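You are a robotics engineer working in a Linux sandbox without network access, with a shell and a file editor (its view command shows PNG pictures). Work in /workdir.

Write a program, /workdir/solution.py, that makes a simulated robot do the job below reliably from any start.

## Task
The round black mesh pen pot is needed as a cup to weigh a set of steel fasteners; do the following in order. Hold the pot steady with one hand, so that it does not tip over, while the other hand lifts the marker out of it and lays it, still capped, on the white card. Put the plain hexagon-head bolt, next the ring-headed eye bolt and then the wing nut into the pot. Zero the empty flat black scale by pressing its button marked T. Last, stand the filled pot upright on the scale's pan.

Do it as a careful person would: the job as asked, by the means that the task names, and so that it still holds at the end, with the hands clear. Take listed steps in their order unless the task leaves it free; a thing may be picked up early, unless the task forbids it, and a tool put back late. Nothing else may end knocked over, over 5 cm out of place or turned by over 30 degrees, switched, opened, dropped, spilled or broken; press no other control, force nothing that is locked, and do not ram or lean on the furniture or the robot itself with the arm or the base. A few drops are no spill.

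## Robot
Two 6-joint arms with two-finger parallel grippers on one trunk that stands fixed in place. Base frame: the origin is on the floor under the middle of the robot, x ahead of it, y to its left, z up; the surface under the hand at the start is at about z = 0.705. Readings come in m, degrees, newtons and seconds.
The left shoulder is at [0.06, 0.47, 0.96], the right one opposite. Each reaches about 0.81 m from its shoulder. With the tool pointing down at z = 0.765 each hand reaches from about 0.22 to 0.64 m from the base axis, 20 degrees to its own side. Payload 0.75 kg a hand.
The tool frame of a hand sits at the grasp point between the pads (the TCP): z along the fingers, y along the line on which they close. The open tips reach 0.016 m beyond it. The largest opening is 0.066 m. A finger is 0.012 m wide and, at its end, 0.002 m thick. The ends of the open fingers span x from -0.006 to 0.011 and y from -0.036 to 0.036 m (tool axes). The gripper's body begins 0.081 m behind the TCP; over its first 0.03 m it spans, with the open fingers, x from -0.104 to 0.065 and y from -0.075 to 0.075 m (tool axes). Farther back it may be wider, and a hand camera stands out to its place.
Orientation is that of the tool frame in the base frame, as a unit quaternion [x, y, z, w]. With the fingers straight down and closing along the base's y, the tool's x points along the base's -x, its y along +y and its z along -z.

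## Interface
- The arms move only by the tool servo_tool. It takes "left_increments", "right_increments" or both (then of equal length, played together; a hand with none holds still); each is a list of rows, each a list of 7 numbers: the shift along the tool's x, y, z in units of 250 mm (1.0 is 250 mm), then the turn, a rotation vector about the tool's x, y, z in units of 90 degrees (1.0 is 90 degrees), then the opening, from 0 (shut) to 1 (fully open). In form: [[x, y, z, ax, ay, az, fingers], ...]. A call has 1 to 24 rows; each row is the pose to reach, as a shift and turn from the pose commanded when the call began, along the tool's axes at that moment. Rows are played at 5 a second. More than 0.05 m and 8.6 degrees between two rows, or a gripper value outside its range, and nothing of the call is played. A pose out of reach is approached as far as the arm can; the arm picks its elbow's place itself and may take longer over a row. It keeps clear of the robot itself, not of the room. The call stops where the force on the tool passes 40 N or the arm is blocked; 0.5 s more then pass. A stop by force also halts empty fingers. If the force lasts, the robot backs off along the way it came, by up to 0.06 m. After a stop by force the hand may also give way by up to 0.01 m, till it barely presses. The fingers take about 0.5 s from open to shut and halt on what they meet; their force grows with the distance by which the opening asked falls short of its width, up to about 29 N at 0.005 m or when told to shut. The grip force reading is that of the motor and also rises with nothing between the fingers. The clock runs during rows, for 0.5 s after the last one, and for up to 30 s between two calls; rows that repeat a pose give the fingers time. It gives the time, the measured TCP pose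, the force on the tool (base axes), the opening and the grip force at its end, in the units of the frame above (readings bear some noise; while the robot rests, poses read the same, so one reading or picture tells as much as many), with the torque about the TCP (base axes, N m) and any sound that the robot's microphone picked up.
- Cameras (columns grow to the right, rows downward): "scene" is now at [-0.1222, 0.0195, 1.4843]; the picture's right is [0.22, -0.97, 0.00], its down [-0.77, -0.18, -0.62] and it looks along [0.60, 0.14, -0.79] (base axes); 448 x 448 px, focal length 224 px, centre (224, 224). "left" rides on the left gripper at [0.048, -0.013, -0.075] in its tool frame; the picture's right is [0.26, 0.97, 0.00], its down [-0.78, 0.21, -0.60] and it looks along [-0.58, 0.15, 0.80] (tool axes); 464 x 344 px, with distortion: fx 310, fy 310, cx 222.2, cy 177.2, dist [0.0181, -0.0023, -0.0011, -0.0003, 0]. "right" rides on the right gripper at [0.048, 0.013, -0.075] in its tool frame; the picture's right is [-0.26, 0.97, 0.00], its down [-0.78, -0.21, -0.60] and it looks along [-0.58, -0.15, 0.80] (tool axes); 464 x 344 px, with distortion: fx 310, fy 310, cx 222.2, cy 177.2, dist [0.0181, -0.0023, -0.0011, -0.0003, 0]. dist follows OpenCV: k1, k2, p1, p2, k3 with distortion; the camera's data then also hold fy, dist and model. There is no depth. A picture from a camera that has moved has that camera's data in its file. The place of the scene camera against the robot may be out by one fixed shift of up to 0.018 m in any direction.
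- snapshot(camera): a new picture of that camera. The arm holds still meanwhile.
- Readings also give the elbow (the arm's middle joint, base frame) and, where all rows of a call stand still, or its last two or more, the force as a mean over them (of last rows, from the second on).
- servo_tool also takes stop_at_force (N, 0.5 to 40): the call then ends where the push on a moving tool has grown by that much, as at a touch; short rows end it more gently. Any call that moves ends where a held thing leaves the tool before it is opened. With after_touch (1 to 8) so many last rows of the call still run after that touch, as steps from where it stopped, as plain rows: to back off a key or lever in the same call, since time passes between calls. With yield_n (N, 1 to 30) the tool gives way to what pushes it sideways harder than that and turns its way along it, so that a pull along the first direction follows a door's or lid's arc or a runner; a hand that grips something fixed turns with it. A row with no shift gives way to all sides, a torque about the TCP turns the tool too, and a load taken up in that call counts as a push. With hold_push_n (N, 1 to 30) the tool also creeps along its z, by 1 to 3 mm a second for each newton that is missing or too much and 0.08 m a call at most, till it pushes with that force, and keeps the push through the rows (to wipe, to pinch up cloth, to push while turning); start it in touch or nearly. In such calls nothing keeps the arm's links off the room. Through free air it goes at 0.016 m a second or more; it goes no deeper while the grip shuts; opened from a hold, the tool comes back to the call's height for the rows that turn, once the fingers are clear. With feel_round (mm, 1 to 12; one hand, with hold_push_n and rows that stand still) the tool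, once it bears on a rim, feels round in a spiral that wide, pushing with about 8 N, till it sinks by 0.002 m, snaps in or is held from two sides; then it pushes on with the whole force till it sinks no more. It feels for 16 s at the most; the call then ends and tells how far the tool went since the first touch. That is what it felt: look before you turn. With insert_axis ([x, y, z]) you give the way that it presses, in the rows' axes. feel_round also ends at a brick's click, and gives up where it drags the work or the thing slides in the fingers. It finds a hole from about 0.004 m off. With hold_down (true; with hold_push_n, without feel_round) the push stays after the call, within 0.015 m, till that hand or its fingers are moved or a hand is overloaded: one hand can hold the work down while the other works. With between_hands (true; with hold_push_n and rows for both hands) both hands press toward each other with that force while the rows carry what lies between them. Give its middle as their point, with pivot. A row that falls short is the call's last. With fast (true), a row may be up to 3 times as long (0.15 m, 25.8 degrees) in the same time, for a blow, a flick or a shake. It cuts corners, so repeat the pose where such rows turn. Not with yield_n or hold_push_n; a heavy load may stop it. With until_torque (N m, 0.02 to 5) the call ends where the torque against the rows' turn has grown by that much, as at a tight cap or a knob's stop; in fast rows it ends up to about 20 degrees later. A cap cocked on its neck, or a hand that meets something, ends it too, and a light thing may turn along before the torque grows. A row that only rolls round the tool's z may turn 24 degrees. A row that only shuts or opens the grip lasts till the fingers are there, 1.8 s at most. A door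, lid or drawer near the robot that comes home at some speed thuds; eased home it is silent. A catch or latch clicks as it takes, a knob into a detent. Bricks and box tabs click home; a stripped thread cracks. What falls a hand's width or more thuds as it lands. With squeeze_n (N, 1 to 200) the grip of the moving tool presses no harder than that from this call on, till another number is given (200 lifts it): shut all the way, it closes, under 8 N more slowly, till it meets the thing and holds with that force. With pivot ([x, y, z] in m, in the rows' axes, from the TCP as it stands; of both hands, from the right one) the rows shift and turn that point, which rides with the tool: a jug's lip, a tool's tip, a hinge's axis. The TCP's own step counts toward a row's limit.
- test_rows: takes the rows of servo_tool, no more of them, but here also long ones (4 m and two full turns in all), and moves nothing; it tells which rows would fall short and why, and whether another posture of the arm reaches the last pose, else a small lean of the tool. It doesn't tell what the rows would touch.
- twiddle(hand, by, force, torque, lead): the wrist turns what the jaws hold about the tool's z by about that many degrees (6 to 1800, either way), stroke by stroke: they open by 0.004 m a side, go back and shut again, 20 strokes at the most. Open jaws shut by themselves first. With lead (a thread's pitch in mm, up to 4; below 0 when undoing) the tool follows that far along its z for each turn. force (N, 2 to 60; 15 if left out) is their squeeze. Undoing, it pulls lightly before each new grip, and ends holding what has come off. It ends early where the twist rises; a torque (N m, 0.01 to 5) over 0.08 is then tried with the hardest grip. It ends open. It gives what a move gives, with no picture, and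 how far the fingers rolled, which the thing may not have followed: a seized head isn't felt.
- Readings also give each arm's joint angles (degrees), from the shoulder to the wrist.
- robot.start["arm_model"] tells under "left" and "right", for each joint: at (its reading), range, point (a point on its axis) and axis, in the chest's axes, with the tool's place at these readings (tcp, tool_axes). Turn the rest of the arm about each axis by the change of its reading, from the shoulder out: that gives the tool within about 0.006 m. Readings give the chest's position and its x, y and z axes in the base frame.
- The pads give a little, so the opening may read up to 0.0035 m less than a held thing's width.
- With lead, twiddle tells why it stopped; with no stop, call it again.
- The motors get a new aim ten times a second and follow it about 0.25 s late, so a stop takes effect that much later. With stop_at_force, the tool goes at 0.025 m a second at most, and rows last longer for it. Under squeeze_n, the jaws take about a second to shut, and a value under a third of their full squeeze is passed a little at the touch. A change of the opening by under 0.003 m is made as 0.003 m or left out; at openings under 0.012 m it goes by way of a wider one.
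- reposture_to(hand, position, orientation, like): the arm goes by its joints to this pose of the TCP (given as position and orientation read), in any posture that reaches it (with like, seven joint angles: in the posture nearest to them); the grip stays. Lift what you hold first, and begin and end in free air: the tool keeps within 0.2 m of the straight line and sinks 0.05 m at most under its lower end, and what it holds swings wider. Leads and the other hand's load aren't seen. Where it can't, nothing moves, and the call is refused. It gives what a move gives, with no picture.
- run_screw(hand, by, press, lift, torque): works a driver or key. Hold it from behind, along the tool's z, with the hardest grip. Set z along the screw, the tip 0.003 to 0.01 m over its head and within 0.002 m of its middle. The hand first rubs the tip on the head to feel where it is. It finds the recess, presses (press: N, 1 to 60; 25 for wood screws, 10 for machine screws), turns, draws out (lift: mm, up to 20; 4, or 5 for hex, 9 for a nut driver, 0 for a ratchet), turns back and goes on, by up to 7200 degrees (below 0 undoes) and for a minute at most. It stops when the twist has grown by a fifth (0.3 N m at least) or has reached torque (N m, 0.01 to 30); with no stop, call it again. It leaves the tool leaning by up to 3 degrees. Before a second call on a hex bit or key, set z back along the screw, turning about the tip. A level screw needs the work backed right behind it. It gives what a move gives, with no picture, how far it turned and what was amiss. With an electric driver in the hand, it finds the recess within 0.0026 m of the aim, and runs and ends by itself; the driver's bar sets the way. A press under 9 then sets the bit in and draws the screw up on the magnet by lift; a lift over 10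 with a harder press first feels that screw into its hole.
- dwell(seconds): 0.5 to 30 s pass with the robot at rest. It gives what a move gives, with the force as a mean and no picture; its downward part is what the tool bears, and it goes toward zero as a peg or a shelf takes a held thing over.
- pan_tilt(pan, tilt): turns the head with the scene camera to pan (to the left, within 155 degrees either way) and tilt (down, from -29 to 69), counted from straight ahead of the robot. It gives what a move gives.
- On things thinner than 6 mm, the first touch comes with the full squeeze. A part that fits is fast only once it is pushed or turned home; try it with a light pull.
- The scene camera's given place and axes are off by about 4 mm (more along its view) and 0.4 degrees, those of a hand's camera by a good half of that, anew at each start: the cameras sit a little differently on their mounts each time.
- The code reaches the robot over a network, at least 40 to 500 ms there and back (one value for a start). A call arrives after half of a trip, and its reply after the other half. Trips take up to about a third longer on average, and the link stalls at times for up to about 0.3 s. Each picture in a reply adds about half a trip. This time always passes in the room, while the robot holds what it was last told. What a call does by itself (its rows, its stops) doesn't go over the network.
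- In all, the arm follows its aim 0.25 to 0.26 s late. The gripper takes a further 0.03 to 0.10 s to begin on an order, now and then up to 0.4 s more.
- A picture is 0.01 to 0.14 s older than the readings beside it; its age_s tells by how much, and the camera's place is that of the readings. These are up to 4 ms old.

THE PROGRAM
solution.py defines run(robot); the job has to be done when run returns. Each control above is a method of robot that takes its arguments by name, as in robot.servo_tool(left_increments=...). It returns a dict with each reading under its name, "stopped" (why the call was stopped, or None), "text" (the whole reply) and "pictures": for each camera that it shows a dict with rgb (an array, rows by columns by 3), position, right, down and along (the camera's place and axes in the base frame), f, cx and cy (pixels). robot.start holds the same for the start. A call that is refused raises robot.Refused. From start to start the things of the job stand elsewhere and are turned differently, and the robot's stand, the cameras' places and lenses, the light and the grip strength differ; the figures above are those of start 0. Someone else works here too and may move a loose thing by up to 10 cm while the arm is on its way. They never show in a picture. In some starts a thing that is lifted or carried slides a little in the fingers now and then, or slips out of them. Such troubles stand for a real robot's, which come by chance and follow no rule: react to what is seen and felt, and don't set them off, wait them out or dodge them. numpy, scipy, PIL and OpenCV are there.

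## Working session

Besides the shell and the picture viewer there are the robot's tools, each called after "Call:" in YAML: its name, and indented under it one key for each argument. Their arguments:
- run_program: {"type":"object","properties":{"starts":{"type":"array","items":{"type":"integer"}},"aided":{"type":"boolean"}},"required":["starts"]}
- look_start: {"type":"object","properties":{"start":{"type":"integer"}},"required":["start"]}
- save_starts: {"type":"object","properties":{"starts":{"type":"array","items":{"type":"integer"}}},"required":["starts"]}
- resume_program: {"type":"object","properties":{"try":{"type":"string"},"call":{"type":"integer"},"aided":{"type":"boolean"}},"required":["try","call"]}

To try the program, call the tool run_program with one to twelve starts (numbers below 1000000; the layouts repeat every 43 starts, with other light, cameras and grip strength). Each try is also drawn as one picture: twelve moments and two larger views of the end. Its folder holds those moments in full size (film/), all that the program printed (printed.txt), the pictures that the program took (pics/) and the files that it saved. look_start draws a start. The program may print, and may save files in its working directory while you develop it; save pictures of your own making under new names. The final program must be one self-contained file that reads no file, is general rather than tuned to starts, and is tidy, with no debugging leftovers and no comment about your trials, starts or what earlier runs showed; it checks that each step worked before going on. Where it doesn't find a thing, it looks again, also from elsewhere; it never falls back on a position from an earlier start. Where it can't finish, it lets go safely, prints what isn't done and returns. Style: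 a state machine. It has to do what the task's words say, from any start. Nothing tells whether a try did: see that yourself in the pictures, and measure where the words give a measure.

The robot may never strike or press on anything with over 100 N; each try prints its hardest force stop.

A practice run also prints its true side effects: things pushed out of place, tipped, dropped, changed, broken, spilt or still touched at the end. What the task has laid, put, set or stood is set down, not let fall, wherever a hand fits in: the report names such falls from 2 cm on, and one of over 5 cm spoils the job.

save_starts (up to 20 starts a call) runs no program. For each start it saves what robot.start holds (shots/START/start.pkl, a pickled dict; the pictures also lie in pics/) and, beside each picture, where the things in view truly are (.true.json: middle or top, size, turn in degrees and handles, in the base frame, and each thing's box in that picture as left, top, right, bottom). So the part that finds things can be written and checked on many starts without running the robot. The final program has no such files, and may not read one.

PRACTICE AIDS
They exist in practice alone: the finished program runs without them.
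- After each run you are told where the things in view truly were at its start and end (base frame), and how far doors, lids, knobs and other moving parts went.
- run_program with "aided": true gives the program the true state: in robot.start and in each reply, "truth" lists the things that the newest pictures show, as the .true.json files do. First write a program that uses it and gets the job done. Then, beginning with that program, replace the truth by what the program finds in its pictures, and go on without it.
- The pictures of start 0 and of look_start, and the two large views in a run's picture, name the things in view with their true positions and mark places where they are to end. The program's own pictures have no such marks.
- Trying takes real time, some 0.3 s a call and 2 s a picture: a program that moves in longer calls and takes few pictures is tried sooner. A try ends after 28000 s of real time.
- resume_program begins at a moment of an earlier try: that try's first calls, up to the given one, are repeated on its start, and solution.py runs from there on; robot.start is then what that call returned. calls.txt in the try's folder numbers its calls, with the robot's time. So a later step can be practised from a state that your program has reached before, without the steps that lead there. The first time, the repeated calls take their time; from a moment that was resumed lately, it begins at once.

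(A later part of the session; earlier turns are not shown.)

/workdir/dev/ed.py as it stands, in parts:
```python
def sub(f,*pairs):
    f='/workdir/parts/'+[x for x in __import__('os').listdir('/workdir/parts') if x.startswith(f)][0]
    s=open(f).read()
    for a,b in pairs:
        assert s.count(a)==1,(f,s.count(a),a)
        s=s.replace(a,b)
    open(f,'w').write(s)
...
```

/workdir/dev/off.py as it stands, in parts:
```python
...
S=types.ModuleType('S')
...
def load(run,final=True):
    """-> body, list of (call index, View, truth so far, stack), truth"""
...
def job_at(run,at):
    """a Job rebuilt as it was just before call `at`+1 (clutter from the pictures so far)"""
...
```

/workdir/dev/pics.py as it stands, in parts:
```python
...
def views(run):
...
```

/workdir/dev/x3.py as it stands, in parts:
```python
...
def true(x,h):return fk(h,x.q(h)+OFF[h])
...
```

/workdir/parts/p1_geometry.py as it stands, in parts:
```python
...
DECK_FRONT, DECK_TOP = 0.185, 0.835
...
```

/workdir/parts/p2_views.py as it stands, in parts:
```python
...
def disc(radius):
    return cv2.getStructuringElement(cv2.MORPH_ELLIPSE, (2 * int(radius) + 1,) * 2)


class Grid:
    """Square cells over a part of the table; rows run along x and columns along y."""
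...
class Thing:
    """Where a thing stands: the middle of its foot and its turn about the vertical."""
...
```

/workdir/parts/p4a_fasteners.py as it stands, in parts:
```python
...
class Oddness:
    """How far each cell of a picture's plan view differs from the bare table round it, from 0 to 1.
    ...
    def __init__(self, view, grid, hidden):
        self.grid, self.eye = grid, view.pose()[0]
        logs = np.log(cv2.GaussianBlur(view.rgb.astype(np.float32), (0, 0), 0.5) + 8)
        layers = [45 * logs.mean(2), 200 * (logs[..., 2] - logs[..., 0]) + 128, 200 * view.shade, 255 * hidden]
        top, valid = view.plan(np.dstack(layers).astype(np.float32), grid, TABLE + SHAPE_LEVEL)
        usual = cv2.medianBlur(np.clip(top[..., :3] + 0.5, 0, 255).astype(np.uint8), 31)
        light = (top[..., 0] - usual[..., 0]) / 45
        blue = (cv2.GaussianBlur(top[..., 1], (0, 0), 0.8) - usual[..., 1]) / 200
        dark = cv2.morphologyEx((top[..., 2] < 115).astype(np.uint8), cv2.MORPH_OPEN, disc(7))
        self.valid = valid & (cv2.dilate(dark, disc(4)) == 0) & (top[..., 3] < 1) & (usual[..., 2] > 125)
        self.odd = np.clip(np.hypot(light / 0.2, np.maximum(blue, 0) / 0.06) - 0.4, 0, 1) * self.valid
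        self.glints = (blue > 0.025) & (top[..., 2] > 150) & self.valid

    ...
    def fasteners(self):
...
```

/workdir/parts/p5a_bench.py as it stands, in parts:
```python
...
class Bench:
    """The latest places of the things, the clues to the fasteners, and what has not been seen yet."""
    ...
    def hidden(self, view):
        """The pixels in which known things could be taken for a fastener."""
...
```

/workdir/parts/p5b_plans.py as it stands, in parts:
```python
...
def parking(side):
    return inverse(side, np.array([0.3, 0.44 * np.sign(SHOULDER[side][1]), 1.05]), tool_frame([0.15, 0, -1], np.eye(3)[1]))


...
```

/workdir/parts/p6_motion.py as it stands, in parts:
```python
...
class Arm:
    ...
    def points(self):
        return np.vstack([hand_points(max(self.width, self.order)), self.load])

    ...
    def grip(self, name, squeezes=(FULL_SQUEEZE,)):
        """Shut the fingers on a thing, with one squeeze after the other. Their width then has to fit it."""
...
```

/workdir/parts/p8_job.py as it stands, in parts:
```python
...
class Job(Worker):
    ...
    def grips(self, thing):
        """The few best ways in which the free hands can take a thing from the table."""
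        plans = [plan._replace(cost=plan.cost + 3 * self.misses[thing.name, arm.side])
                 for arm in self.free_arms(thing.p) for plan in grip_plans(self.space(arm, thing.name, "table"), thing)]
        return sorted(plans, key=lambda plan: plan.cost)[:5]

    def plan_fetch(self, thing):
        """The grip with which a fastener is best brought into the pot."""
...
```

```bash
cd /workdir; cat parts/p8*; cat dev/off.py dev/t21.py dev/pics.py dev/lg.py dev/harness.py
```

```text
# ---------------------------------------------------------------------------------------------
# The job
# ---------------------------------------------------------------------------------------------

State = Enum("State", "SURVEY FIND_MARKER HOLD_POT TAKE_MARKER PICK_MARKER LAY_MARKER CHECK_MARKER LET_GO_OF_POT "
                      "FIND_FASTENER PICK_FASTENER MOVE_POT INSERT_FASTENER CHECK_FASTENER ZERO_SCALE WEIGH_POT "
                      "CHECK_POT DONE")
# The state that follows a setback; where none is named the same state is tried again.
AFTER_SETBACK = {State.HOLD_POT: State.FIND_MARKER, State.TAKE_MARKER: State.FIND_MARKER,
                 State.PICK_MARKER: State.FIND_MARKER, State.CHECK_MARKER: State.FIND_MARKER,
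                 State.PICK_FASTENER: State.FIND_FASTENER, State.CHECK_FASTENER: State.FIND_FASTENER,
                 State.MOVE_POT: State.FIND_FASTENER, State.WEIGH_POT: State.CHECK_POT}
STEPS = {"marker": "the marker is not on the card", "bolt": "the bolt is not in the pot",
         "eye bolt": "the eye bolt is not in the pot", "wing nut": "the wing nut is not in the pot",
         "scale": "the scale is not zeroed", "pot": "the pot is not on the scale"}
SURVEY_LOOKS = 7    # with each hand
MOST_SETBACKS = 8   # in one step
AWKWARD = 9.0       # the cost of a fastener's plan from which the pot is rather moved first

Fetch = namedtuple("Fetch", "cost grip")


class Job(Worker):
    """The state machine. Each state is the method of its name, which gives the next state."""

    def __init__(self, robot):
        super().__init__(robot)
        self.refused = robot.Refused
        self.steps = list(STEPS)   # what is still to do
        self.setbacks = Counter()
        self.sightings, self.survey_views = [], []
        self.lost_at = {}          # where things have slipped out of a hand
        self.carry = None          # a planned move of the pot
        self.pot_moves = Counter()
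        self.covered = 0.0         # the share of the pot's floor that was covered after the last fastener

    def run(self):
        state = State.SURVEY
        while state != State.DONE and self.setbacks[self.steps[0]] <= MOST_SETBACKS:
            try:
                state = getattr(self, state.name.lower())()
            except (Setback, self.refused) as setback:
                print(f"{state.name}: {setback}")
                self.setbacks[self.steps[0]] += 1
                self.carefully(self.recover)
                state = AFTER_SETBACK.get(state, state)
        self.leave()
        print("Not done: " + "; ".join(STEPS[step] for step in self.steps) if self.steps else "The job is done.")

    def finish_step(self):
        self.steps.pop(0)
        self.alarms.clear()

    def carefully(self, action, arms=None):
        """Do something with each arm, twice if the first try fails."""
        for arm in arms or self.arms.values():
            for _ in range(2):
                try:
                    action(arm)
                    break
                except (Setback, self.refused) as setback:
                    print(setback)

    def recover(self, arm):
        """After a setback: notice what has slipped, stand a lifted pot back, and return to free air."""
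        if arm.held:
            arm.set_fingers(0)
        if arm.held and not arm.fits(arm.held):
            self.lost_at[arm.held] = arm.pose[0]
            self.bench.doubt(arm.pose[0], 0.2)
            self.doubted |= {arm.held} & {"pot"}
            arm.way_out = arm.way_out or (arm.pose[0] + 0.03 * UP, arm.pose[1])
            arm.release(0.02)
        if arm.held != "pot":
            arm.rise()
        elif len(arm.load) or self.setbacks["marker"] % 3 == 0 and not self.holding("marker"):
            self.put_back(arm)

    def leave(self):
        for name in (*FASTENERS, "marker", "pot"):
            if arm := self.holding(name):
                self.carefully(self.put_back, [arm])
        self.carefully(self.park)

    # Calibration

    def survey(self):
        """Let both hands look at the scale, the pot and the card in many postures, and calibrate by that."""
        for arm in self.arms.values():
            self.park(arm)
        self.body.call("pan_tilt", pan=(0, 12, -12)[self.setbacks["marker"] % 3], tilt=50)
        scene = self.body.look("scene")
        self.sightings += [s for name in CONVINCING if (s := sight(scene, name))]
        rough = {name: outline_guesses(scene, name)[0] for name in ("scale", "pot")}
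        rough.update({s.thing.name: s.thing for s in self.sightings if s.view is scene})
        self.survey_views.append(scene)
        marks = {side: FingerMarks(self.survey_with(arm, rough)) for side, arm in self.arms.items()}
        things, kept = calibrate(self.body.cameras, self.sightings, marks)
        if not {"scale", "pot"} <= set(things) or min(sum(s.view.camera.name == side for s in kept) for side in SIDES) < 6:
            raise Setback("too little was seen to calibrate the arms")
        for camera in self.body.cameras.values():
            camera.calibrated = True
        self.things.update(things)
        views = [s.view for s in kept if s.thing.name == "pot"]
        self.bench.marker = marker_in_pot(views, things["pot"])
        for view in self.survey_views:
            self.bench.take_in(view)
        return State.HOLD_POT if self.bench.marker.score >= STANDING_SCORE else State.FIND_MARKER

    def survey_with(self, arm, rough):
        views = []
        arm.order = FULL_OPENING
        used = [view.q for view in self.survey_views if view.camera is arm.camera]
        for k in range(3 * SURVEY_LOOKS):
            if len(views) == SURVEY_LOOKS:
                break
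            target = list(rough.values())[k % len(rough)].p
            try:
                plan = plan_survey_look(arm, self.space(arm), target, used + [view.q for view in views])
                self.go(arm, plan.p, plan.R)
            except NoWay:
                continue
            views.append(self.body.look(arm.side))
            for name in CONVINCING:
                if sighting := sight(views[-1], name, rough.get(name), 0.12):
                    self.sightings.append(sighting)
                    rough.setdefault(name, sighting.thing)
        if not views:
            raise Setback(f"the {arm.side} hand cannot look at the things")
        self.survey_views += views
        return views

    # The marker

    def find_marker(self):
        if self.holding("marker"):
            return State.LAY_MARKER
        if "marker" not in self.lost_at or not self.search_marker(self.lost_at["marker"], 3):
            marker = marker_in_pot(self.study_marker(None), self.things["pot"])
            self.bench.marker = marker if marker.score >= STANDING_SCORE else None
            if self.bench.marker:
                return State.TAKE_MARKER if self.holding("pot") else State.HOLD_POT
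            if not self.search_marker(self.lost_at.get("marker", self.things["pot"].p), 14):
                raise Setback("the marker cannot be found")
        self.locate("card")
        return State.LET_GO_OF_POT if self.marker_on_card() else State.PICK_MARKER

    def marker_on_card(self):
        card, marker = self.things["card"], self.things["marker"]
        return np.all(np.abs((marker.p - card.p) @ card.axes)[:2] < np.subtract(CARD_HALF, (0.03, 0.014)))

    def takings(self, arm):
        return plan_takings(self.space(arm, "marker"), self.space(arm, "marker", "table"), self.bench.marker,
                            self.known("card"))

    def hold_pot(self):
        plan = cheapest(lambda arm: plan_hold(self.space(arm, "pot"), self.things["pot"], self.bench.marker,
                                              self.takings(self.body.other(arm))), self.arms.values())
        self.pinch(plan, (GENTLE_SQUEEZE, 2 * GENTLE_SQUEEZE))
        return State.TAKE_MARKER

    def take_marker(self):
        holder = self.holding("pot")
        arm = self.body.other(holder)
        views, pot = self.study_marker([arm]), self.things["pot"]
        planned = self.bench.marker = marker_in_pot(views, pot)
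        takings = self.takings(arm)
        cost = costs_beside(takings, holder.obstacles())
        best = self.space(arm).best(takings.p, takings.R, cost, "take the marker beside the other hand")
        (before, at, _, lifted, laid), R = best.p, best.R[0]
        arm.order = MARKER_OPENING
        self.go(arm, before, R)
        arm.slide(before, R)
        marker = self.bench.marker = marker_in_pot(views + [self.body.look(arm.side)], pot)
        shift = marker.point(MARKER_HOLD) - planned.point(MARKER_HOLD)
        if marker.score < STANDING_SCORE or np.linalg.norm(shift) > 0.012:
            raise Setback("the marker is not where it was")
        arm.way_out = before, R
        arm.slide(at + shift, R, speed=0.01, within=0.002)
        arm.grip("marker", (GENTLE_SQUEEZE, FULL_SQUEEZE))
        holder.check_hold()
        arm.load, arm.rest = held_marker(marker, *arm.pose), (laid, best.R[-1])
        arm.way_out, self.bench.marker = (lifted + shift, R), None
        arm.slide(*arm.way_out, speed=0.01, within=0.008)
        arm.way_out = None
        arm.check_hold()
        return State.LAY_MARKER

    def pick_marker(self):
        marker, card = self.things["marker"], self.known("card")

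        def fetch(grip):
            space = self.space(self.arms[grip.side], "marker", "table")
            laying = space.best(*laying_poses(space, card, held_points(marker, grip.p, grip.R)), "reach the card")
            return Fetch(grip.cost + laying.cost, grip)

        self.lost_at["marker"] = marker.p
        self.pick(cheapest(fetch, self.grips(marker)).grip, marker)
        return State.LAY_MARKER

    def lay_marker(self):
        if not (arm := self.holding("marker")):
            return State.FIND_MARKER
        space = self.space(arm, "table")
        p, R, cost = laying_poses(space, self.known("card", [arm]), arm.load)
        plan = space.best(p, R, cost + 0.2 * travel(inverse(arm.side, p, R), arm.q), "reach the card")
        arm.rest = plan.p, plan.R
        self.approach(plan, 0.05)
        arm.check_hold()
        self.set_down(arm, plan.p + self.confirm(arm, "card"), plan.R)
        self.lost_at["marker"] = self.things["card"].p
        return State.CHECK_MARKER

    def check_marker(self):
        view = self.look_at(self.things["card"].p, "card")
        marker = self.things["marker"] = marker_lying(view, self.things["card"].p)
        if not self.update(view, "card"):
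            self.locate("card")
        if marker.score < LYING_SCORE or not self.marker_on_card():
            del self.things["marker"]
            raise Setback("the marker is not seen on the card")
        self.bench.take_in(view)
        return State.LET_GO_OF_POT

    def let_go_of_pot(self):
        if holder := self.holding("pot"):
            self.park(self.body.other(holder))
            self.put_back(holder)
        self.finish_step()
        return State.FIND_FASTENER

    # The fasteners

    def grips(self, thing):
        """The few best ways in which the free hands can take a thing from the table."""
        plans = [plan._replace(cost=plan.cost + 3 * self.misses[thing.name, arm.side])
                 for arm in self.free_arms(thing.p) for plan in grip_plans(self.space(arm, thing.name, "table"), thing)]
        return sorted(plans, key=lambda plan: plan.cost)[:5]

    def plan_fetch(self, thing):
        """The grip with which a fastener is best brought into the pot."""
        def fetch(grip):
            insertion = plan_insertion(self.space(self.arms[grip.side], thing.name, "pot"), self.things["pot"],
                                       held_points(thing, grip.p, grip.R), GRIPS[thing.name].thickness)
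            return Fetch(grip.cost + insertion.cost, grip)

        return cheapest(fetch, self.grips(thing))

    def plan_carry_to(self, goal):
        return cheapest(lambda arm: plan_carry(self.space(arm, "pot"), self.things["pot"], goal), self.arms.values())

    def plan_making_room(self, thing):
        """The move of the pot after which a fastener is fetched best; its cost is that of both."""
        pot = self.things["pot"]

        def move(goal):
            carry = self.plan_carry_to(goal)
            self.things["pot"] = Thing("pot", carry.foot, 0.0)
            try:
                return carry._replace(cost=3.0 + 0.3 * carry.cost + self.plan_fetch(thing).cost)
            finally:
                self.things["pot"] = pot

        return cheapest(move, self.bench.places_for_pot())

    def find_fastener(self):
        name = self.steps[0]
        if self.holding(name):
            return State.INSERT_FASTENER
        pot, lost_at = self.known("pot"), self.lost_at.get(name)
        if lost_at is None:
            self.search(name, pot.p, 0.25)
        elif level_distance(lost_at, pot.p) < 0.07 and lost_at[2] > TABLE + 0.05 and self.pot_has_gained(name):
            return self.count_in(name)
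        else:
            self.search(name, lost_at, 0.12)
        return State.PICK_FASTENER

    def pick_fastener(self):
        thing = self.things[self.steps[0]]
        plans = []
        for planner in (self.plan_fetch, self.plan_making_room)[:1 if self.pot_moves[thing.name] > 1 else 2]:
            with suppress(NoWay):
                plans += [planner(thing)] if not plans or plans[0].cost > AWKWARD else []
        if not plans:
            raise Setback(f"neither hand can bring the {thing.name} to the pot")
        plan = min(plans, key=lambda plan: plan.cost)
        if isinstance(plan, Carry):
            self.carry = plan
            return State.MOVE_POT
        self.lost_at[thing.name] = thing.p
        self.pick(plan.grip, thing)
        return State.INSERT_FASTENER

    def move_pot(self):
        self.carry_pot(self.carry)
        self.pot_moves[self.steps[0]] += 1
        return State.FIND_FASTENER

    def insert_fastener(self):
        if not (arm := self.holding(self.steps[0])):
            return State.FIND_FASTENER
        pot = self.known("pot")
        plan = plan_insertion(self.space(arm, "pot"), pot, arm.load, arm.width)
        hover = pot.p[2] + POT_HEIGHT + 0.02 - place(plan.p, plan.R, arm.points())[:, 2].min()
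        self.approach(plan, hover, above=(hover + 0.025) * UP)
        arm.check_hold()
        p = plan.p + self.confirm(arm, "pot")
        arm.slide(p + (hover - 0.012) * UP, plan.R, within=0.002)
        arm.slide(p, plan.R, speed=0.008)
        last_look = Sighting(self.body.look("scene"), pot)
        if last_look.in_sight >= 8 and last_look.support < 0:
            self.raise_alarm("pot")
        arm.check_hold()
        arm.release(letting_go(arm.load, arm.width) - arm.width)
        arm.rise()
        return State.CHECK_FASTENER

    def check_fastener(self):
        """A fastener that was let go in the pot may be hidden by the others; then it must not lie round it."""
        name = self.steps[0]
        if not self.pot_has_gained(name):
            self.bench.doubt(self.things["pot"].p, 0.18)
            with suppress(Setback):
                self.search(name, self.things["pot"].p, 0.1, 6)
            if name in self.things:
                raise Setback(f"the {name} lies beside the pot")
        return self.count_in(name)

    def pot_has_gained(self, name):
        """Whether more of the pot's floor is covered than before, and the fastener is not seen on the table."""
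        sighting = self.locate("pot")
        covered = covered_floor(sighting.view, sighting.thing)
        gained = covered is not None and covered > self.covered + 0.035 and name not in self.things
        self.covered = covered if gained else self.covered
        return gained

    def count_in(self, name):
        self.bench.potted.append(name)
        self.finish_step()
        return State.FIND_FASTENER if self.steps[0] in FASTENERS else State.ZERO_SCALE

    # The scale

    def zero_scale(self):
        scale = self.locate("scale").thing
        plan = cheapest(lambda arm: plan_press(self.space(arm, "scale"), scale), self.arms.values())
        arm = self.approach(plan, 0.04, 0.0)
        p = plan.p + self.confirm(arm, "scale", BUTTON_AT)
        self.body.sounds.clear()
        arm.lower(p, plan.R, until="click")
        for _ in range(7):
            clicked = self.body.heard("click")
            arm.push_down(0.0015)
            if clicked:
                break
        arm.rise()
        if not self.body.heard("click"):
            raise Setback("the button did not click")
        self.finish_step()
        return State.WEIGH_POT

    def weigh_pot(self):
        if self.things["pot"].p[2] == TABLE:
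            self.locate("pot")
        pan = self.known("scale").point(*PAN_AT, SCALE_HEIGHT)
        try:
            carry = self.plan_carry_to(pan)
        except NoWay:
            self.carry_pot(cheapest(self.plan_carry_to, self.bench.places_for_pot()))
            raise
        self.carry_pot(carry, "scale")
        return State.CHECK_POT

    def check_pot(self):
        shunned = []
        for _ in range(2):
            view = self.look_at(self.known("scale").p, "scale", shunned=shunned)
            self.update(view, "scale")
            scale = self.things["scale"]
            pan = scale.point(*PAN_AT, SCALE_HEIGHT)
            pot = pot_on_scale(view, pan)
            if pot.score >= RIM_SCORE and np.all(np.abs((pot.p - scale.p) @ scale.axes)[:2] < SCALE_HALF):
                self.things["pot"] = pot
                break
            shunned.append(unit(view.pose()[0] - pan))
        else:
            self.things["pot"] = Thing("pot", self.things["pot"].p, 0.0)
        if self.things["pot"] is not pot or np.linalg.norm(pot.p - pan) > 0.035:
            self.setbacks["pot"] += 1
            return State.WEIGH_POT
        self.finish_step()
        return State.DONE


def run(robot):
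    Job(robot).run()
"""offline helpers: load the parts as a module, rebuild Views from logs"""
import glob,pickle,types,sys,numpy as np,cv2,json
np.set_printoptions(precision=3,suppress=True,linewidth=200)
S=types.ModuleType('S')
import linecache
for f in sorted(glob.glob('/workdir/parts/p*.py')):exec(compile(open(f).read(),f,'exec'),S.__dict__)
class FakeRobot:
    def __init__(s,start):s.start=start
def start_views(n):
    d=pickle.load(open(f'/workdir/shots/{n}/start.pkl','rb'));b=S.Body(FakeRobot(d));T={}
    for c in['scene','left','right']:
        for t in json.load(open(f'/workdir/shots/{n}/pics/000_{c}.true.json'))['things']:T.setdefault(t['name'],t)
    return b,{c:S.View(b.cameras[c],d['pictures'][c],b.arms) for c in b.cameras},T
NAMES={'scale':'parts scale','card':'test card','pot':'pen pot','bolt':'bolt','eye bolt':'eye bolt','wing nut':'wing nut'}
def tyaw(name,t):return np.radians(t['yaw']+(90 if name=='scale' else 0))
def load(run,final=True):
    """-> body, list of (call index, View, truth so far, stack), truth"""
    L=pickle.load(open(f'/workdir/runs/{run}/log.pkl','rb'));b=S.Body(FakeRobot(L[0][2]));T={};out=[]
    E=[l[3]['errors'] for l in L if l[3] and l[3]['errors']]
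    for i,(n,k,r,x) in enumerate(L):
        for t in r.get('truth',[]):T[t['name']]=t
        b.readings.update(r)
        if n=='snapshot':
            e=E[-1] if final else x['errors']
            for c,v in b.cameras.items():v.errors,v.calibrated=e[c]
            v=S.View(b.cameras[k['camera']],r['pictures'][k['camera']],b.arms);v.i=i;v.T=dict(T);v.stack=x['stack'];v.armq={s:(a.q,a.width) for s,a in b.arms.items()};out.append(v)
    return b,out,T
def true_thing(name,T):t=T[NAMES[name]];return S.Thing(name,t['centre'],tyaw(name,t))
DATA=['008_start12']+['009_start%d'%n for n in(1,2,17,24,27,28,37,42)]
def job_at(run,at):
    """a Job rebuilt as it was just before call `at`+1 (clutter from the pictures so far)"""
    L=pickle.load(open(f'/workdir/runs/{run}/log.pkl','rb'));r=FakeRobot(L[0][2]);r.Refused=KeyError;j=S.Job(r);b=j.body;V=[]
    for c,v in b.cameras.items():v.errors,v.calibrated=L[-1][3]['errors'][c]
    for i,(n,k,r,x) in enumerate(L[:at+1]):
        b.readings.update(r)
        if x:
            for s,a in b.arms.items():a.held,a.load=x['arms'][s]
        if n=='snapshot':V.append(S.View(b.cameras[k['camera']],r['pictures'][k['camera']],b.arms))
    x=L[min(at+1,len(L)-1)][3]
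    j.things.update({n:S.Thing(n,t[0],t[1],t[2],t[0][2]) for n,t in x['things'].items()});j.bench.marker=x['marker'] and S.Marker(*x['marker'])
    for s,a in b.arms.items():a.held,a.load=x['arms'][s];a.command=a.read_pose();a.order=0 if a.held else a.width
    for v in V:j.bench.clutter.carve(v)
    j.bench.clutter.settle([S.DECK]+[j.bench.obstacle(n) for n in('pot','scale') if n in j.things]);j.views=V
    return j
from pics import *
V=views(sys.argv[1]);ims=[]
for i in map(int,sys.argv[2:]):
    v=V[i];b=S.Bench();b.things=v.things;b.marker=v.marker
    o=S.Oddness(v,S.Grid(*S.WORK_AREA,.001),b.hidden(v))
    print(i,[(t.name,t.p[:2],round(float(t.score),2),t.whole) for t in o.fasteners()])
    p,R=v.pose();c=p+R[:,2]*(S.TABLE-p[2])/R[2,2];k=((c[:2]-o.grid.low)/.001).astype(int)
    im=np.dstack([o.odd,o.valid*.3+o.odd*.7,o.glints*1.])
    im=np.pad(im,((200,200),(200,200),(0,0)))[k[0]+200-86:k[0]+200+86,k[1]+200-116:k[1]+200+116]
    ims+=[paint(v,marks=False),cv2.resize((im*255).astype(np.uint8),(464,344))]
sheet(ims,4,.75)
"""contact sheet of logged pictures with the program's belief drawn in: pics.py run ncols scale i i i ..."""
from off import *
def views(run):
    L=pickle.load(open(f'/workdir/runs/{run}/log.pkl','rb'));b=S.Body(FakeRobot(L[0][2]));T={};out={}
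    for i,(n,k,r,x) in enumerate(L):
        for t in r.get('truth',[]):T[t['name']]=t
        b.readings.update(r)
        if n=='snapshot':
            for c,v in b.cameras.items():v.errors,v.calibrated=L[-1][3]['errors'][c]
            for s,a in b.arms.items():a.held,a.load=x['arms'][s]
            v=S.View(b.cameras[k['camera']],r['pictures'][k['camera']],b.arms);v.i=i;v.T=dict(T);v.x=x;v.stack=x['stack']
            v.things={n:S.Thing(n,t[0],t[1],t[2],t[0][2]) for n,t in x['things'].items()};v.marker=x['marker'] and S.Marker(*x['marker'])
            v.arms={s:(a.pose,a.width,a.held,a.load) for s,a in b.arms.items()};out[i]=v
    return out
def paint(v,gamma=.7,marks=True):
    im=((v.rgb/255.)**gamma*255).astype(np.uint8)[...,::-1].copy()
    def dots(P,col):
        p,R=v.pose()
        for u in v.project(P[(P-p)@R[:,2]>.01]):
            if np.abs(u).max()<999:cv2.circle(im,tuple(np.round(u*4).astype(int)),3,col,-1,cv2.LINE_AA,2)
    if marks:
        for n,t in v.things.items():
            dots(S.place(t.p,t.axes,np.vstack(S.SHAPES[n] if n in S.SHAPES else [o['points'] for o in S.OUTLINES[n]])),(0,0,255))
        if v.marker:dots(v.marker.corners(),(0,255,0))
        for pose,w,h,load in v.arms.values():
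            if len(load):dots(S.place(*pose,load),(255,128,0))
    if im.shape[0]!=344:im=im[50:394];im=np.pad(im,((0,0),(8,8),(0,0)))
    cv2.putText(im,'%d %s %s'%(v.i,v.camera.name[0],v.stack[-1]),(5,16),0,.55,(0,255,255),1,cv2.LINE_AA)
    return im
def sheet(ims,n,k,f='/workdir/dev/s.png'):
    ims=[cv2.resize(i,None,fx=k,fy=k,interpolation=cv2.INTER_AREA if k<1 else cv2.INTER_CUBIC) for i in ims]
    while len(ims)%n:ims.append(ims[0]*0)
    cv2.imwrite(f,np.vstack([np.hstack(ims[i:i+n]) for i in range(0,len(ims),n)]))
if __name__=='__main__':
    V=views(sys.argv[1]);sheet([paint(V[int(i)]) for i in sys.argv[4:]],int(sys.argv[2]),float(sys.argv[3]))
"""summary of a run's log: python3 lg.py run [from to]"""
import pickle,sys,itertools,numpy as np
L=pickle.load(open(f'/workdir/runs/{sys.argv[1]}/log.pkl','rb'))
np.set_printoptions(precision=4,suppress=True,linewidth=200)
if len(sys.argv)<3:
    for k,g in itertools.groupby(list(enumerate(L))[1:],lambda x:x[1][3]['stack'][-1]):
        g=list(g);print(k,g[0][0],'-',g[-1][0],'pics',[i for i,l in g if l[0]=='snapshot'],[(i,l[2]['stopped'][:50]) for i,l in g if l[2].get('stopped')] or '',[(i,x) for i,l in g for x in l[2]['text'].splitlines() if x.startswith('heard')] or '')
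else:
    for i in range(int(sys.argv[2]),int(sys.argv[3])+1):
        n,k,r,x=L[i];s='left' if 'left_increments' in k else 'right'
        if n=='servo_tool':print(i,'/'.join(x['stack'][2:5]),s[0],len(k[s+'_increments']),np.array(r[s+'_position']),'F',r[s+'_ft_force'],'w',r[s+'_width'],r['stopped'] or '')
        else:print(i,n,k,'/'.join(x['stack'][2:4]))
import pickle, sys, traceback, time
np.set_printoptions(precision=3,suppress=True,linewidth=200)
LOG=[];JOB=[]
class Tap:
    def __init__(s,r):s.r=r;s.start=r.start;s.Refused=r.Refused;s.truth={};LOG.append(('start',{},r.start,None));s.note(r.start)
    def note(s,r):
        for t in r.get('truth',[]):s.truth[t['name']]=t
    def __getattr__(s,n):
        f=getattr(s.r,n)
        def g(**k):
            r=f(**k);s.note(r);fr=sys._getframe(1);st=[]
            while fr:st.append(fr.f_code.co_name);fr=fr.f_back
            j=JOB[0];b=j.body;m=j.bench.marker
            LOG.append((n,k,r,dict(stack=st[1:st.index('run')],errors={c:(v.errors.copy(),v.calibrated) for c,v in b.cameras.items()},
                things={n:(t.p.copy(),t.yaw,t.score) for n,t in j.things.items()},marker=m and (m.top,m.axis,m.score),step=j.steps[:1],
                arms={n:(a.held,a.load.copy()) for n,a in b.arms.items()})))
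            return r
        return g
def run(robot):
    t0=time.process_time();tap=Tap(robot);j=Job(tap);JOB.append(j)
    try:j.run()
    except Exception:print(traceback.format_exc()[-1200:])
    pickle.dump(LOG,open('log.pkl','wb'))
    print('calls',len(LOG),'pics',sum(l[0]=='snapshot' for l in LOG),'cpu',round(time.process_time()-t0),'moves',sum(j.pot_moves.values()))
```

```bash
cd /workdir/dev; python3 lg.py 015_start33; cat ../runs/015_start33/printed.txt | head -30; python3 t21.py 015_start33 96 99 101 113 115 123 126 140
```

```text
survey 1 - 41 pics [4, 6, 8, 10, 12, 15, 18, 22, 25, 29, 32, 35, 37, 39, 41]  
hold_pot 42 - 50 pics [45]  
take_marker 51 - 62 pics [52, 54, 57]  
lay_marker 63 - 79 pics [66]  
check_marker 80 - 81 pics [81]  
let_go_of_pot 82 - 84 pics []  
find_fastener 85 - 90 pics [87, 90]  
pick_fastener 91 - 93 pics [93]  
carefully 94 - 94 pics []  
find_fastener 95 - 439 pics [96, 99, 101, 104, 107, 109, 111, 113, 115, 117, 119, 123, 126, 128, 130, 132, 135, 138, 140, 142, 144, 147, 149, 151, 154, 157, 159, 161, 163, 165, 167, 169, 171, 173, 175, 180, 184, 186, 189, 191, 193, 195, 197, 199, 201, 203, 205, 207, 209, 211, 213, 215, 218, 221, 223, 225, 228, 230, 233, 235, 238, 241, 243, 245, 247, 249, 251, 253, 255, 257, 259, 261, 263, 265, 267, 269, 271, 274, 277, 279, 282, 285, 287, 290, 293, 295, 297, 299, 301, 303, 305, 307, 310, 312, 315, 317, 320, 323, 325, 327, 329, 332, 335, 338, 341, 344, 346, 349, 352, 354, 357, 360, 363, 365, 367, 370, 373, 376, 379, 382, 384, 387, 390, 392, 394, 396, 398, 400, 402, 404, 406, 408, 411, 414, 416, 419, 422, 426, 428, 430, 433, 435, 437, 439]  
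leave 440 - 440 pics []  
PICK_FASTENER: the bolt is not seen in its place
FIND_FASTENER: the bolt cannot be found
FIND_FASTENER: the bolt cannot be found
FIND_FASTENER: the bolt cannot be found
FIND_FASTENER: the bolt cannot be found
FIND_FASTENER: the bolt cannot be found
FIND_FASTENER: the bolt cannot be found
FIND_FASTENER: the bolt cannot be found
FIND_FASTENER: the bolt cannot be found
Not done: the bolt is not in the pot; the eye bolt is not in the pot; the wing nut is not in the pot; the scale is not zeroed; the pot is not on the scale
calls 441 pics 168 cpu 124 moves 0
96 [('bolt', array([0.199, 0.003]), 0.83, np.False_)]
99 [('bolt', array([0.2  , 0.006]), 0.83, np.False_)]
101 []
113 [('bolt', array([0.199, 0.004]), 0.84, np.False_)]
115 []
123 [('bolt', array([0.198, 0.003]), 0.81, np.False_), ('wing nut', array([ 0.461, -0.08 ]), 0.77, np.False_)]
126 []
140 [('bolt', array([0.199, 0.005]), 0.85, np.False_)]
```

View /workdir/dev/s.png

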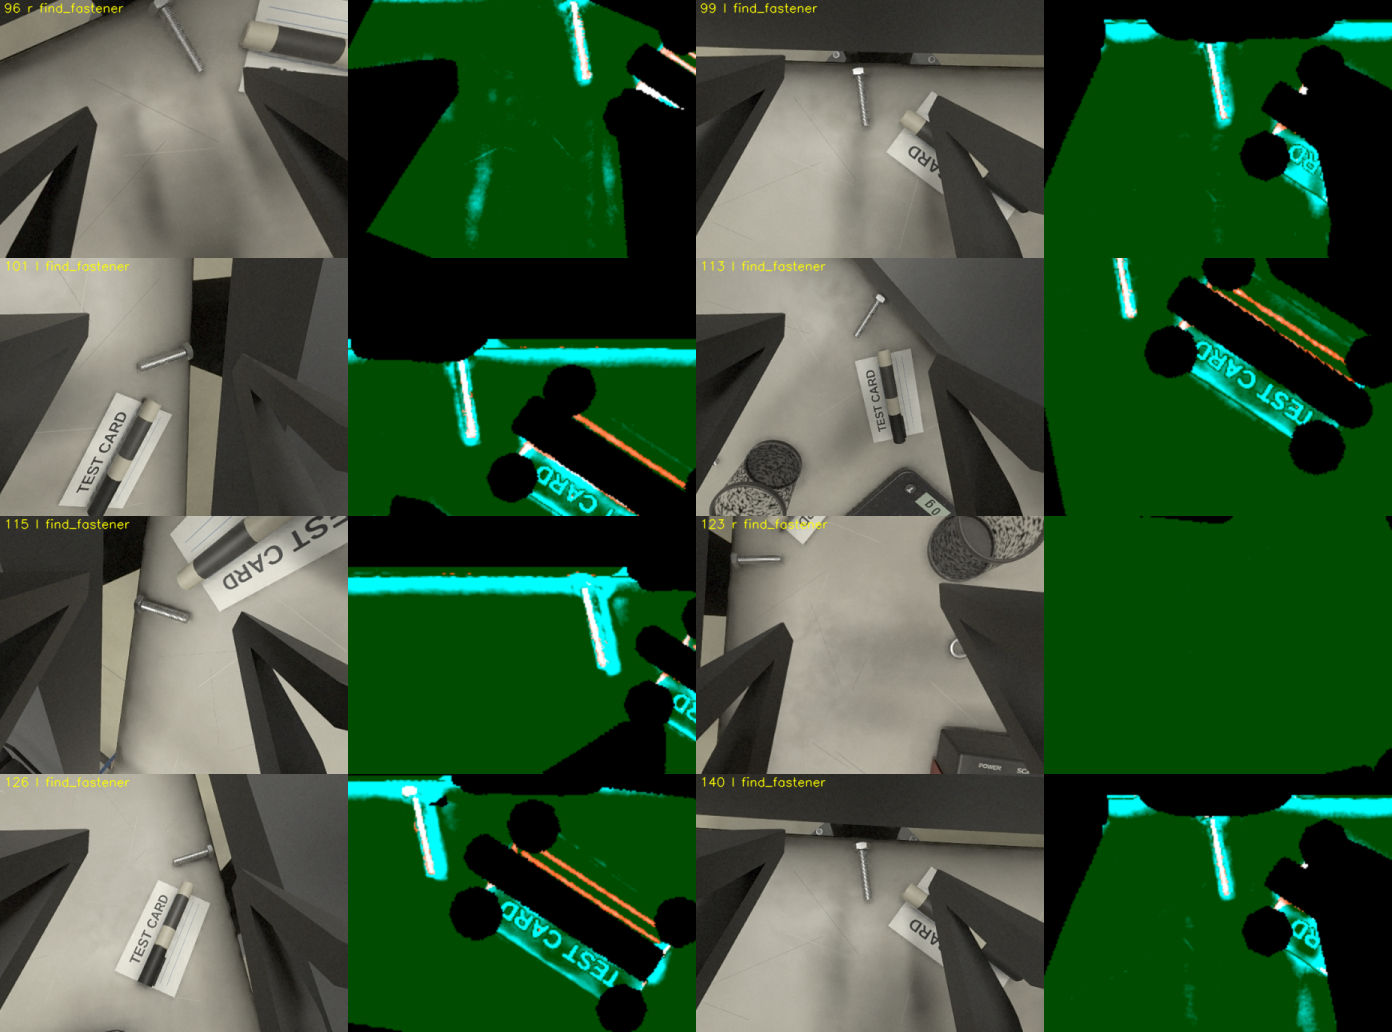

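```bash
cd /workdir/dev; cat > t33.py <<'E'
from off import *
import time
j=job_at('015_start33',140)
for a in j.arms.values():
    q=S.parking(a.side)
print({n:(t.p,round(t.yaw/S.DEG)) for n,t in j.things.items()})
for name,x,y,yaw in [('bolt',.2,.003,10),('bolt',.2,-.1,170),('bolt',.19,-.1,90),('bolt',.2,-.1,90),('eye bolt',.21,-.1,0),('eye bolt',.21,-.1,180),('eye bolt',.195,-.1,80),('wing nut',.195,-.1,0),('wing nut',.195,-.1,90),('wing nut',.21,-.1,45),('wing nut',.19,-.25,0),('bolt',.19,-.3,90),('bolt',.2,-.3,180)]:
    t=S.Thing(name,(x,y),yaw*S.DEG);j.things[name]=t
    g=j.grips(t)
    try:f=j.plan_fetch(t);s='%.1f %s z=%s'%(f.cost,f.grip.side,f.grip.R[:,2])
    except S.NoWay as e:s=str(e)
    print(name,x,y,yaw,[round(float(p.cost),1) for p in g],s);del j.things[name]
E
python3 t33.py; cat > t34.py <<'E'
import pickle,numpy as np
T=pickle.load(open('truths.pkl','rb'))
print(type(T), len(T))
k=list(T)[0] if isinstance(T,dict) else 0
print({n:(t['centre']) for n,t in T[k].items()})
for n in ['bolt','eye bolt','wing nut','pen pot','test card','parts scale']:
    a=np.array([T[k][n]['centre'] for k in (T if isinstance(T,dict) else range(len(T))) if n in T[k]]);print(n,len(a),a.min(0),a.max(0),np.percentile(a[:,0],[10,25,50]))
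E
python3 t34.py
```

```text
{'scale': (array([0.419, 0.28 , 0.705]), 0), 'pot': (array([0.447, 0.051, 0.705]), 0), 'card': (array([0.254, 0.106, 0.705]), 57), 'eye bolt': (array([ 0.483, -0.048,  0.705]), 62), 'wing nut': (array([0.591, 0.125, 0.705]), 108), 'marker': (array([0.249, 0.099, 0.705]), 57)}
bolt 0.2 0.003 10 [1.8, 2.7, 3.6, 4.8, 5.9] 4.5 right z=[-0.545  0.174 -0.82 ]
bolt 0.2 -0.1 170 [10.9] 17.2 right z=[-0.695 -0.15  -0.704]
bolt 0.19 -0.1 90 [] there is nothing to choose from
bolt 0.2 -0.1 90 [14.9, 15.1] 17.9 right z=[-0.699 -0.225 -0.678]
eye bolt 0.21 -0.1 0 [0.3, 1.0, 1.8, 3.8, 5.0] 3.0 right z=[-0.545  0.    -0.839]
eye bolt 0.21 -0.1 180 [3.2, 4.6, 12.8] 9.9 right z=[-0.695  0.    -0.719]
eye bolt 0.195 -0.1 80 [16.2, 16.8] 18.8 right z=[-0.671 -0.148 -0.726]
wing nut 0.195 -0.1 0 [6.0, 10.9] 10.4 right z=[-0.695 -0.075 -0.715]
wing nut 0.195 -0.1 90 [] there is nothing to choose from
wing nut 0.21 -0.1 45 [2.6, 3.2, 4.4, 6.9, 8.3] 6.7 right z=[-0.571  0.027 -0.82 ]
wing nut 0.19 -0.25 0 [] there is nothing to choose from
bolt 0.19 -0.3 90 [] there is nothing to choose from
bolt 0.2 -0.3 180 [11.0] 17.2 right z=[-0.695 -0.15  -0.704]
<class 'dict'> 9Traceback (most recent call last):
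  File "/workdir/dev/t34.py", line 5, in <module>
    print({n:(t['centre']) for n,t in T[k].items()})
              ~^^^^^^^^^^
KeyError: 'centre'
```

```bash
cd /workdir/dev; cat > t34.py <<'E'
from off import *
import os
A={}
for n in sorted(map(int,os.listdir('/workdir/shots'))):
    T={}
    for f in glob.glob(f'/workdir/shots/{n}/pics/*.true.json'):
        for t in json.load(open(f))['things']:T.setdefault(t['name'],t)
    A[n%43]=T
for n in ['bolt','eye bolt','wing nut','pen pot','test card','parts scale']:
    a=np.array([T[n]['centre'] for T in A.values() if n in T]);print(n,len(a),a.min(0),a.max(0),np.sort(a[:,0])[:12])
E
python3 t34.py; cat t15.py; for r in 013_start54 013_start5 015_start33 015_start16; do python3 t15.py $r bolt "wing nut" "eye bolt" true | tail -8; done
```

```text
bolt 36 [ 0.257 -0.318  0.714] [0.611 0.074 0.714] [0.257 0.261 0.268 0.272 0.279 0.289 0.292 0.295 0.299 0.3   0.324 0.336]
eye bolt 43 [ 0.307 -0.368  0.709] [ 0.623 -0.012  0.709] [0.307 0.338 0.338 0.366 0.37  0.378 0.384 0.39  0.39  0.399 0.4   0.401]
wing nut 39 [ 0.456 -0.178  0.715] [0.688 0.337 0.715] [0.456 0.471 0.479 0.51  0.513 0.513 0.517 0.521 0.532 0.535 0.537 0.537]
pen pot 43 [ 0.4   -0.15   0.754] [0.5   0.1   0.754] [0.4  0.4  0.45 0.45 0.45 0.45 0.45 0.45 0.45 0.45 0.45 0.45]
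test card 43 [ 0.223 -0.151  0.706] [0.407 0.176 0.706] [0.223 0.243 0.244 0.244 0.245 0.246 0.249 0.252 0.253 0.255 0.258 0.26 ]
parts scale 43 [0.311 0.08  0.714] [0.47  0.33  0.714] [0.311 0.311 0.311 0.311 0.311 0.311 0.311 0.311 0.311 0.311 0.311 0.311]
from off import *
run=sys.argv[1]
L=pickle.load(open(f'/workdir/runs/{run}/log.pkl','rb'));T={};last={}
for i,(n,k,r,x) in enumerate(L):
    for t in r.get('truth',[]):
        if 'centre' not in t:continue
        if t['name'] in [NAMES.get(a,a) for a in sys.argv] and t['name'] in T and np.abs(np.subtract(t['centre'],T[t['name']]['centre'])).max()>.002 and 'true' in sys.argv:print('   ',i,'TRUE moved',t['name'],t['centre'],t.get('yaw'))
        T[t['name']]=t
    if not x:continue
    for name,(p,yaw,sc) in x['things'].items():
        if name in last and np.allclose(last[name],p):continue
        last[name]=p
        t=T.get(NAMES.get(name,name))
        if t and (len(sys.argv)<3 or name in sys.argv[2:]):print(i,name,'est',p[:2],'%.0f'%(yaw/S.DEG),'sc %.2f'%sc,'true',t['centre'],t['yaw'],'err',(p[:2]-t['centre'][:2])*1e3)
print(list(T))
    230 TRUE moved eye bolt [0.331, 0.225, 0.758] -70.0
    230 TRUE moved wing nut [0.325, 0.195, 0.741] -17.0
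    231 TRUE moved bolt [0.324, 0.225, 0.736] 44.0
    231 TRUE moved eye bolt [0.332, 0.224, 0.756] -70.0
    233 TRUE moved bolt [0.32, 0.229, 0.736] 44.0
    233 TRUE moved eye bolt [0.328, 0.228, 0.756] -70.0
    233 TRUE moved wing nut [0.322, 0.198, 0.739] -16.0
['pen pot', 'marker', 'test card', 'bolt', 'eye bolt', 'wing nut', 'marker cap', 'parts scale', 'laptop space key', 'laptop', 'laptop enter key', 'laptop lid', 'parts scale tare button', 'scanner power key', 'scanner scan key', 'battery latch', 'battery pack', 'computer mouse', 'red scanner panel', 'laptop power key', 'battery charger']
    233 TRUE moved wing nut [0.408, 0.171, 0.744] 82.0
    234 TRUE moved wing nut [0.409, 0.171, 0.742] 81.0
    235 TRUE moved bolt [0.444, 0.172, 0.739] 101.0
    235 TRUE moved eye bolt [0.445, 0.176, 0.763] -3.0
    235 TRUE moved wing nut [0.411, 0.177, 0.739] 81.0
    238 TRUE moved bolt [0.444, 0.173, 0.736] 102.0
    238 TRUE moved eye bolt [0.445, 0.175, 0.76] -9.0
['pen pot', 'marker', 'test card', 'bolt', 'eye bolt', 'wing nut', 'parts scale tare button', 'marker cap', 'scanner power key', 'parts scale', 'scanner scan key', 'red scanner panel', 'laptop space key', 'laptop', 'battery latch', 'battery pack', 'laptop lid', 'laptop power key', 'laptop enter key', 'battery charger']
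112 eye bolt est [ 0.483 -0.048] 62 sc 0.87 true [0.484, -0.049, 0.709] 62.0 err [-1.  1.]
208 wing nut est [0.591 0.127] 102 sc 0.84 true [0.593, 0.126, 0.715] -79.0 err [-2.  1.]
210 wing nut est [0.591 0.125] 100 sc 0.85 true [0.593, 0.126, 0.715] -79.0 err [-2. -1.]
298 eye bolt est [ 0.482 -0.049] 62 sc 0.85 true [0.484, -0.049, 0.709] 62.0 err [-2.  0.]
300 eye bolt est [ 0.483 -0.048] 62 sc 0.87 true [0.484, -0.049, 0.709] 62.0 err [-1.  1.]
397 eye bolt est [ 0.483 -0.049] 62 sc 0.87 true [0.484, -0.049, 0.709] 62.0 err [-1.  0.]
438 eye bolt est [ 0.483 -0.048] 62 sc 0.89 true [0.484, -0.049, 0.709] 62.0 err [-1.  1.]
['pen pot', 'marker', 'test card', 'eye bolt', 'wing nut', 'marker cap', 'scanner power key', 'parts scale', 'scanner scan key', 'battery latch', 'red scanner panel', 'parts scale tare button', 'laptop space key', 'laptop', 'laptop enter key', 'laptop lid', 'bolt', 'battery pack', 'laptop power key', 'battery charger']
    247 TRUE moved wing nut [0.445, 0.201, 0.748] 169.0
    248 TRUE moved bolt [0.447, 0.174, 0.737] 9.0
    248 TRUE moved eye bolt [0.447, 0.18, 0.758] -41.0
    248 TRUE moved wing nut [0.445, 0.2, 0.745] 169.0
    251 TRUE moved bolt [0.442, 0.175, 0.733] 8.0
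    251 TRUE moved eye bolt [0.445, 0.181, 0.754] -39.0
    251 TRUE moved wing nut [0.442, 0.201, 0.741] 167.0
['pen pot', 'marker', 'test card', 'bolt', 'eye bolt', 'parts scale tare button', 'marker cap', 'parts scale', 'scanner power key', 'scanner scan key', 'red scanner panel', 'battery latch', 'laptop space key', 'laptop', 'wing nut', 'battery pack', 'laptop power key', 'battery charger']
```

```bash
cd /workdir/dev; cat ed.py; cat > e14.py <<'E'
from ed import *
sub('p4a',("""        self.valid = valid & (cv2.dilate(dark, disc(4)) == 0) & (top[..., 3] < 1) & (usual[..., 2] > 125)
        self.odd = np.clip(np.hypot(light / 0.2, np.maximum(blue, 0) / 0.06) - 0.4, 0, 1) * self.valid
""","""        valid &= (cv2.dilate(dark, disc(4)) == 0) & (top[..., 3] < 1) & (usual[..., 2] > 125)
        odd = np.clip(np.hypot(light / 0.2, np.maximum(blue, 0) / 0.06) - 0.4, 0, 1)
        front_edge = cv2.morphologyEx((odd > 0.5).astype(np.uint8), cv2.MORPH_OPEN, np.ones((1, 101)))
        front_edge[grid.points(0.0)[..., 0] > DECK_FRONT + 0.02] = 0
        self.valid = valid & (cv2.dilate(front_edge, disc(2)) == 0)
        self.odd = odd * self.valid
"""))
E
python3 e14.py; python3 t21.py 015_start33 96 99 101 113 115 123 126 140 142
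cat > t35.py <<'E'
from pics import *
for run in sys.argv[1:]:
    V=views(run);rows=[]
    for i,v in V.items():
        if v.camera.name=='scene' or v.stack[-1] not in('survey','find_fastener','check_fastener','check_marker') or i>260:continue
        b=S.Bench();b.things=v.things or [w for w in V.values() if w.things][0].things;b.marker=v.marker or (None if v.things else [w for w in V.values() if w.things][0].marker)
        for t in S.Oddness(v,S.Grid(*S.WORK_AREA,.001),b.hidden(v)).fasteners():
            if t.score<.7:continue
            TT=[w.T for k,w in V.items() if k>=i and t.name in w.T]
            true=TT and np.linalg.norm(np.array(TT[0][t.name]['centre'][:2])-t.p[:2])<.012
            if not true:rows.append((i,t.name,tuple(np.round(t.p[:2],3).tolist()),round(float(t.score),2),bool(t.whole)))
    print(run,rows,flush=True)
E
cd ../runs; A=$(ls -d 015_*); B=$(ls -d 013_*); cd ../dev; (timeout 560 python3 t35.py $B > /tmp/b.txt &) ; timeout 560 python3 t35.py $A; cat /tmp/b.txt
```

```text
def sub(f,*pairs):
    f='/workdir/parts/'+[x for x in __import__('os').listdir('/workdir/parts') if x.startswith(f)][0]
    s=open(f).read()
    for a,b in pairs:
        assert s.count(a)==1,(f,s.count(a),a)
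        s=s.replace(a,b)
    open(f,'w').write(s)
def cut(f,start,end,new):
    """replace from start up to (not including) end"""
    f='/workdir/parts/'+[x for x in __import__('os').listdir('/workdir/parts') if x.startswith(f)][0]
    s=open(f).read();assert s.count(start)==1,(start,s.count(start));a=s.index(start);b=s.index(end,a+1) if end else len(s)
    open(f,'w').write(s[:a]+new+s[b:])
96 [('bolt', array([0.199, 0.003]), 0.83, np.False_)]
99 [('bolt', array([0.2  , 0.006]), 0.83, np.False_)]
101 [('bolt', array([0.201, 0.004]), 0.78, np.False_)]
113 [('bolt', array([0.199, 0.004]), 0.84, np.False_)]
115 [('bolt', array([0.202, 0.008]), 0.83, np.False_)]
123 [('bolt', array([0.198, 0.003]), 0.81, np.False_), ('wing nut', array([ 0.461, -0.08 ]), 0.77, np.False_)]
126 [('bolt', array([0.199, 0.008]), 0.84, np.False_)]
140 [('bolt', array([0.199, 0.005]), 0.85, np.False_)]
142 [('bolt', array([0.201, 0.002]), 0.74, np.False_)]
015_start16 [(13, 'bolt', (0.399, -0.221), 0.81, False), (30, 'wing nut', (0.285, -0.175), 0.79, False), (36, 'wing nut', (0.416, -0.214), 0.77, False), (90, 'bolt', (0.404, -0.22), 0.8, False)]
015_start22 [(19, 'wing nut', (0.408, -0.028), 0.78, False), (85, 'wing nut', (0.276, 0.105), 0.73, False), (126, 'wing nut', (0.324, -0.176), 0.77, False)]
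015_start24 []
015_start25 [(17, 'bolt', (0.395, -0.05), 0.84, False), (41, 'bolt', (0.39, -0.055), 0.81, False), (92, 'bolt', (0.398, -0.053), 0.88, False), (126, 'bolt', (0.399, -0.053), 0.84, False)]
015_start31 [(28, 'wing nut', (0.419, 0.007), 0.78, False), (31, 'wing nut', (0.351, -0.082), 0.74, False)]
015_start33 [(15, 'wing nut', (0.263, -0.019), 0.77, False), (81, 'wing nut', (0.258, -0.017), 0.75, False), (87, 'bolt', (0.487, -0.036), 0.82, False), (123, 'wing nut', (0.461, -0.08), 0.77, False), (132, 'wing nut', (0.222, 0.012), 0.75, False), (159, 'wing nut', (0.221, 0.011), 0.74, False), (184, 'bolt', (0.165, 0.041), 0.79, False), (215, 'wing nut', (0.217, 0.011), 0.76, False), (218, 'bolt', (0.51, -0.402), 0.77, False), (228, 'wing nut', (0.215, 0.008), 0.72, False)]
015_start34 [(135, 'wing nut', (0.357, -0.123), 0.73, False), (135, 'wing nut', (0.464, -0.092), 0.7, False)]
015_start35 [(9, 'wing nut', (0.557, -0.111), 0.7, False), (96, 'eye bolt', (0.519, -0.158), 0.77, False)]
015_start36 [(9, 'bolt', (0.596, -0.122), 0.85, False), (20, 'wing nut', (0.441, -0.171), 0.8, False), (30, 'wing nut', (0.384, -0.239), 0.75, False), (30, 'wing nut', (0.591, -0.115), 0.76, False), (36, 'wing nut', (0.594, -0.116), 0.77, False), (90, 'wing nut', (0.44, -0.169), 0.8, False), (96, 'wing nut', (0.594, -0.103), 0.82, False)]
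015_start37 [(9, 'bolt', (0.342, -0.167), 0.79, False), (16, 'wing nut', (0.33, -0.111), 0.77, False), (35, 'wing nut', (0.241, -0.088), 0.79, False)]
015_start38 [(8, 'wing nut', (0.349, -0.162), 0.74, False), (89, 'wing nut', (0.463, -0.132), 0.73, False)]
015_start41 [(11, 'bolt', (0.273, -0.038), 0.72, False), (38, 'wing nut', (0.372, -0.025), 0.7, False), (38, 'wing nut', (0.395, -0.08), 0.81, False), (93, 'wing nut', (0.274, -0.033), 0.74, False)]
013_start11 [(123, 'wing nut', (0.397, -0.065), 0.76, False), (154, 'wing nut', (0.396, -0.065), 0.8, False)]
013_start15 [(19, 'bolt', (0.204, -0.025), 0.76, False), (88, 'wing nut', (0.279, -0.044), 0.8, False)]
013_start18 [(8, 'bolt', (0.639, -0.226), 0.72, False), (36, 'bolt', (0.56, -0.138), 0.71, False), (38, 'wing nut', (0.324, -0.201), 0.76, False), (174, 'bolt', (0.637, -0.225), 0.74, False)]
013_start21 [(24, 'bolt', (0.726, -0.086), 0.71, False), (39, 'wing nut', (0.443, -0.099), 0.71, False), (119, 'wing nut', (0.311, 0.138), 0.75, False), (119, 'wing nut', (0.332, 0.173), 0.77, False), (142, 'wing nut', (0.334, 0.164), 0.72, False), (173, 'wing nut', (0.334, 0.165), 0.73, False), (196, 'wing nut', (0.333, 0.171), 0.73, False), (206, 'wing nut', (0.332, 0.171), 0.73, False), (208, 'wing nut', (0.332, 0.171), 0.77, False), (220, 'wing nut', (0.333, 0.168), 0.71, False)]
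013_start5 [(93, 'bolt', (0.438, -0.147), 0.79, False), (103, 'eye bolt', (0.393, -0.186), 0.76, False), (188, 'bolt', (0.229, 0.002), 0.7, False)]
013_start52 [(33, 'bolt', (0.414, -0.204), 0.8, False), (80, 'wing nut', (0.303, -0.095), 0.83, False), (80, 'wing nut', (0.311, 0.037), 0.76, False)]
013_start54 [(37, 'wing nut', (0.773, 0.082), 0.71, False)]
013_start6 [(8, 'wing nut', (0.29, -0.16), 0.8, False), (28, 'bolt', (0.517, -0.182), 0.84, False), (38, 'bolt', (0.249, -0.134), 0.7, False), (116, 'wing nut', (0.652, -0.23), 0.73, False)]
```

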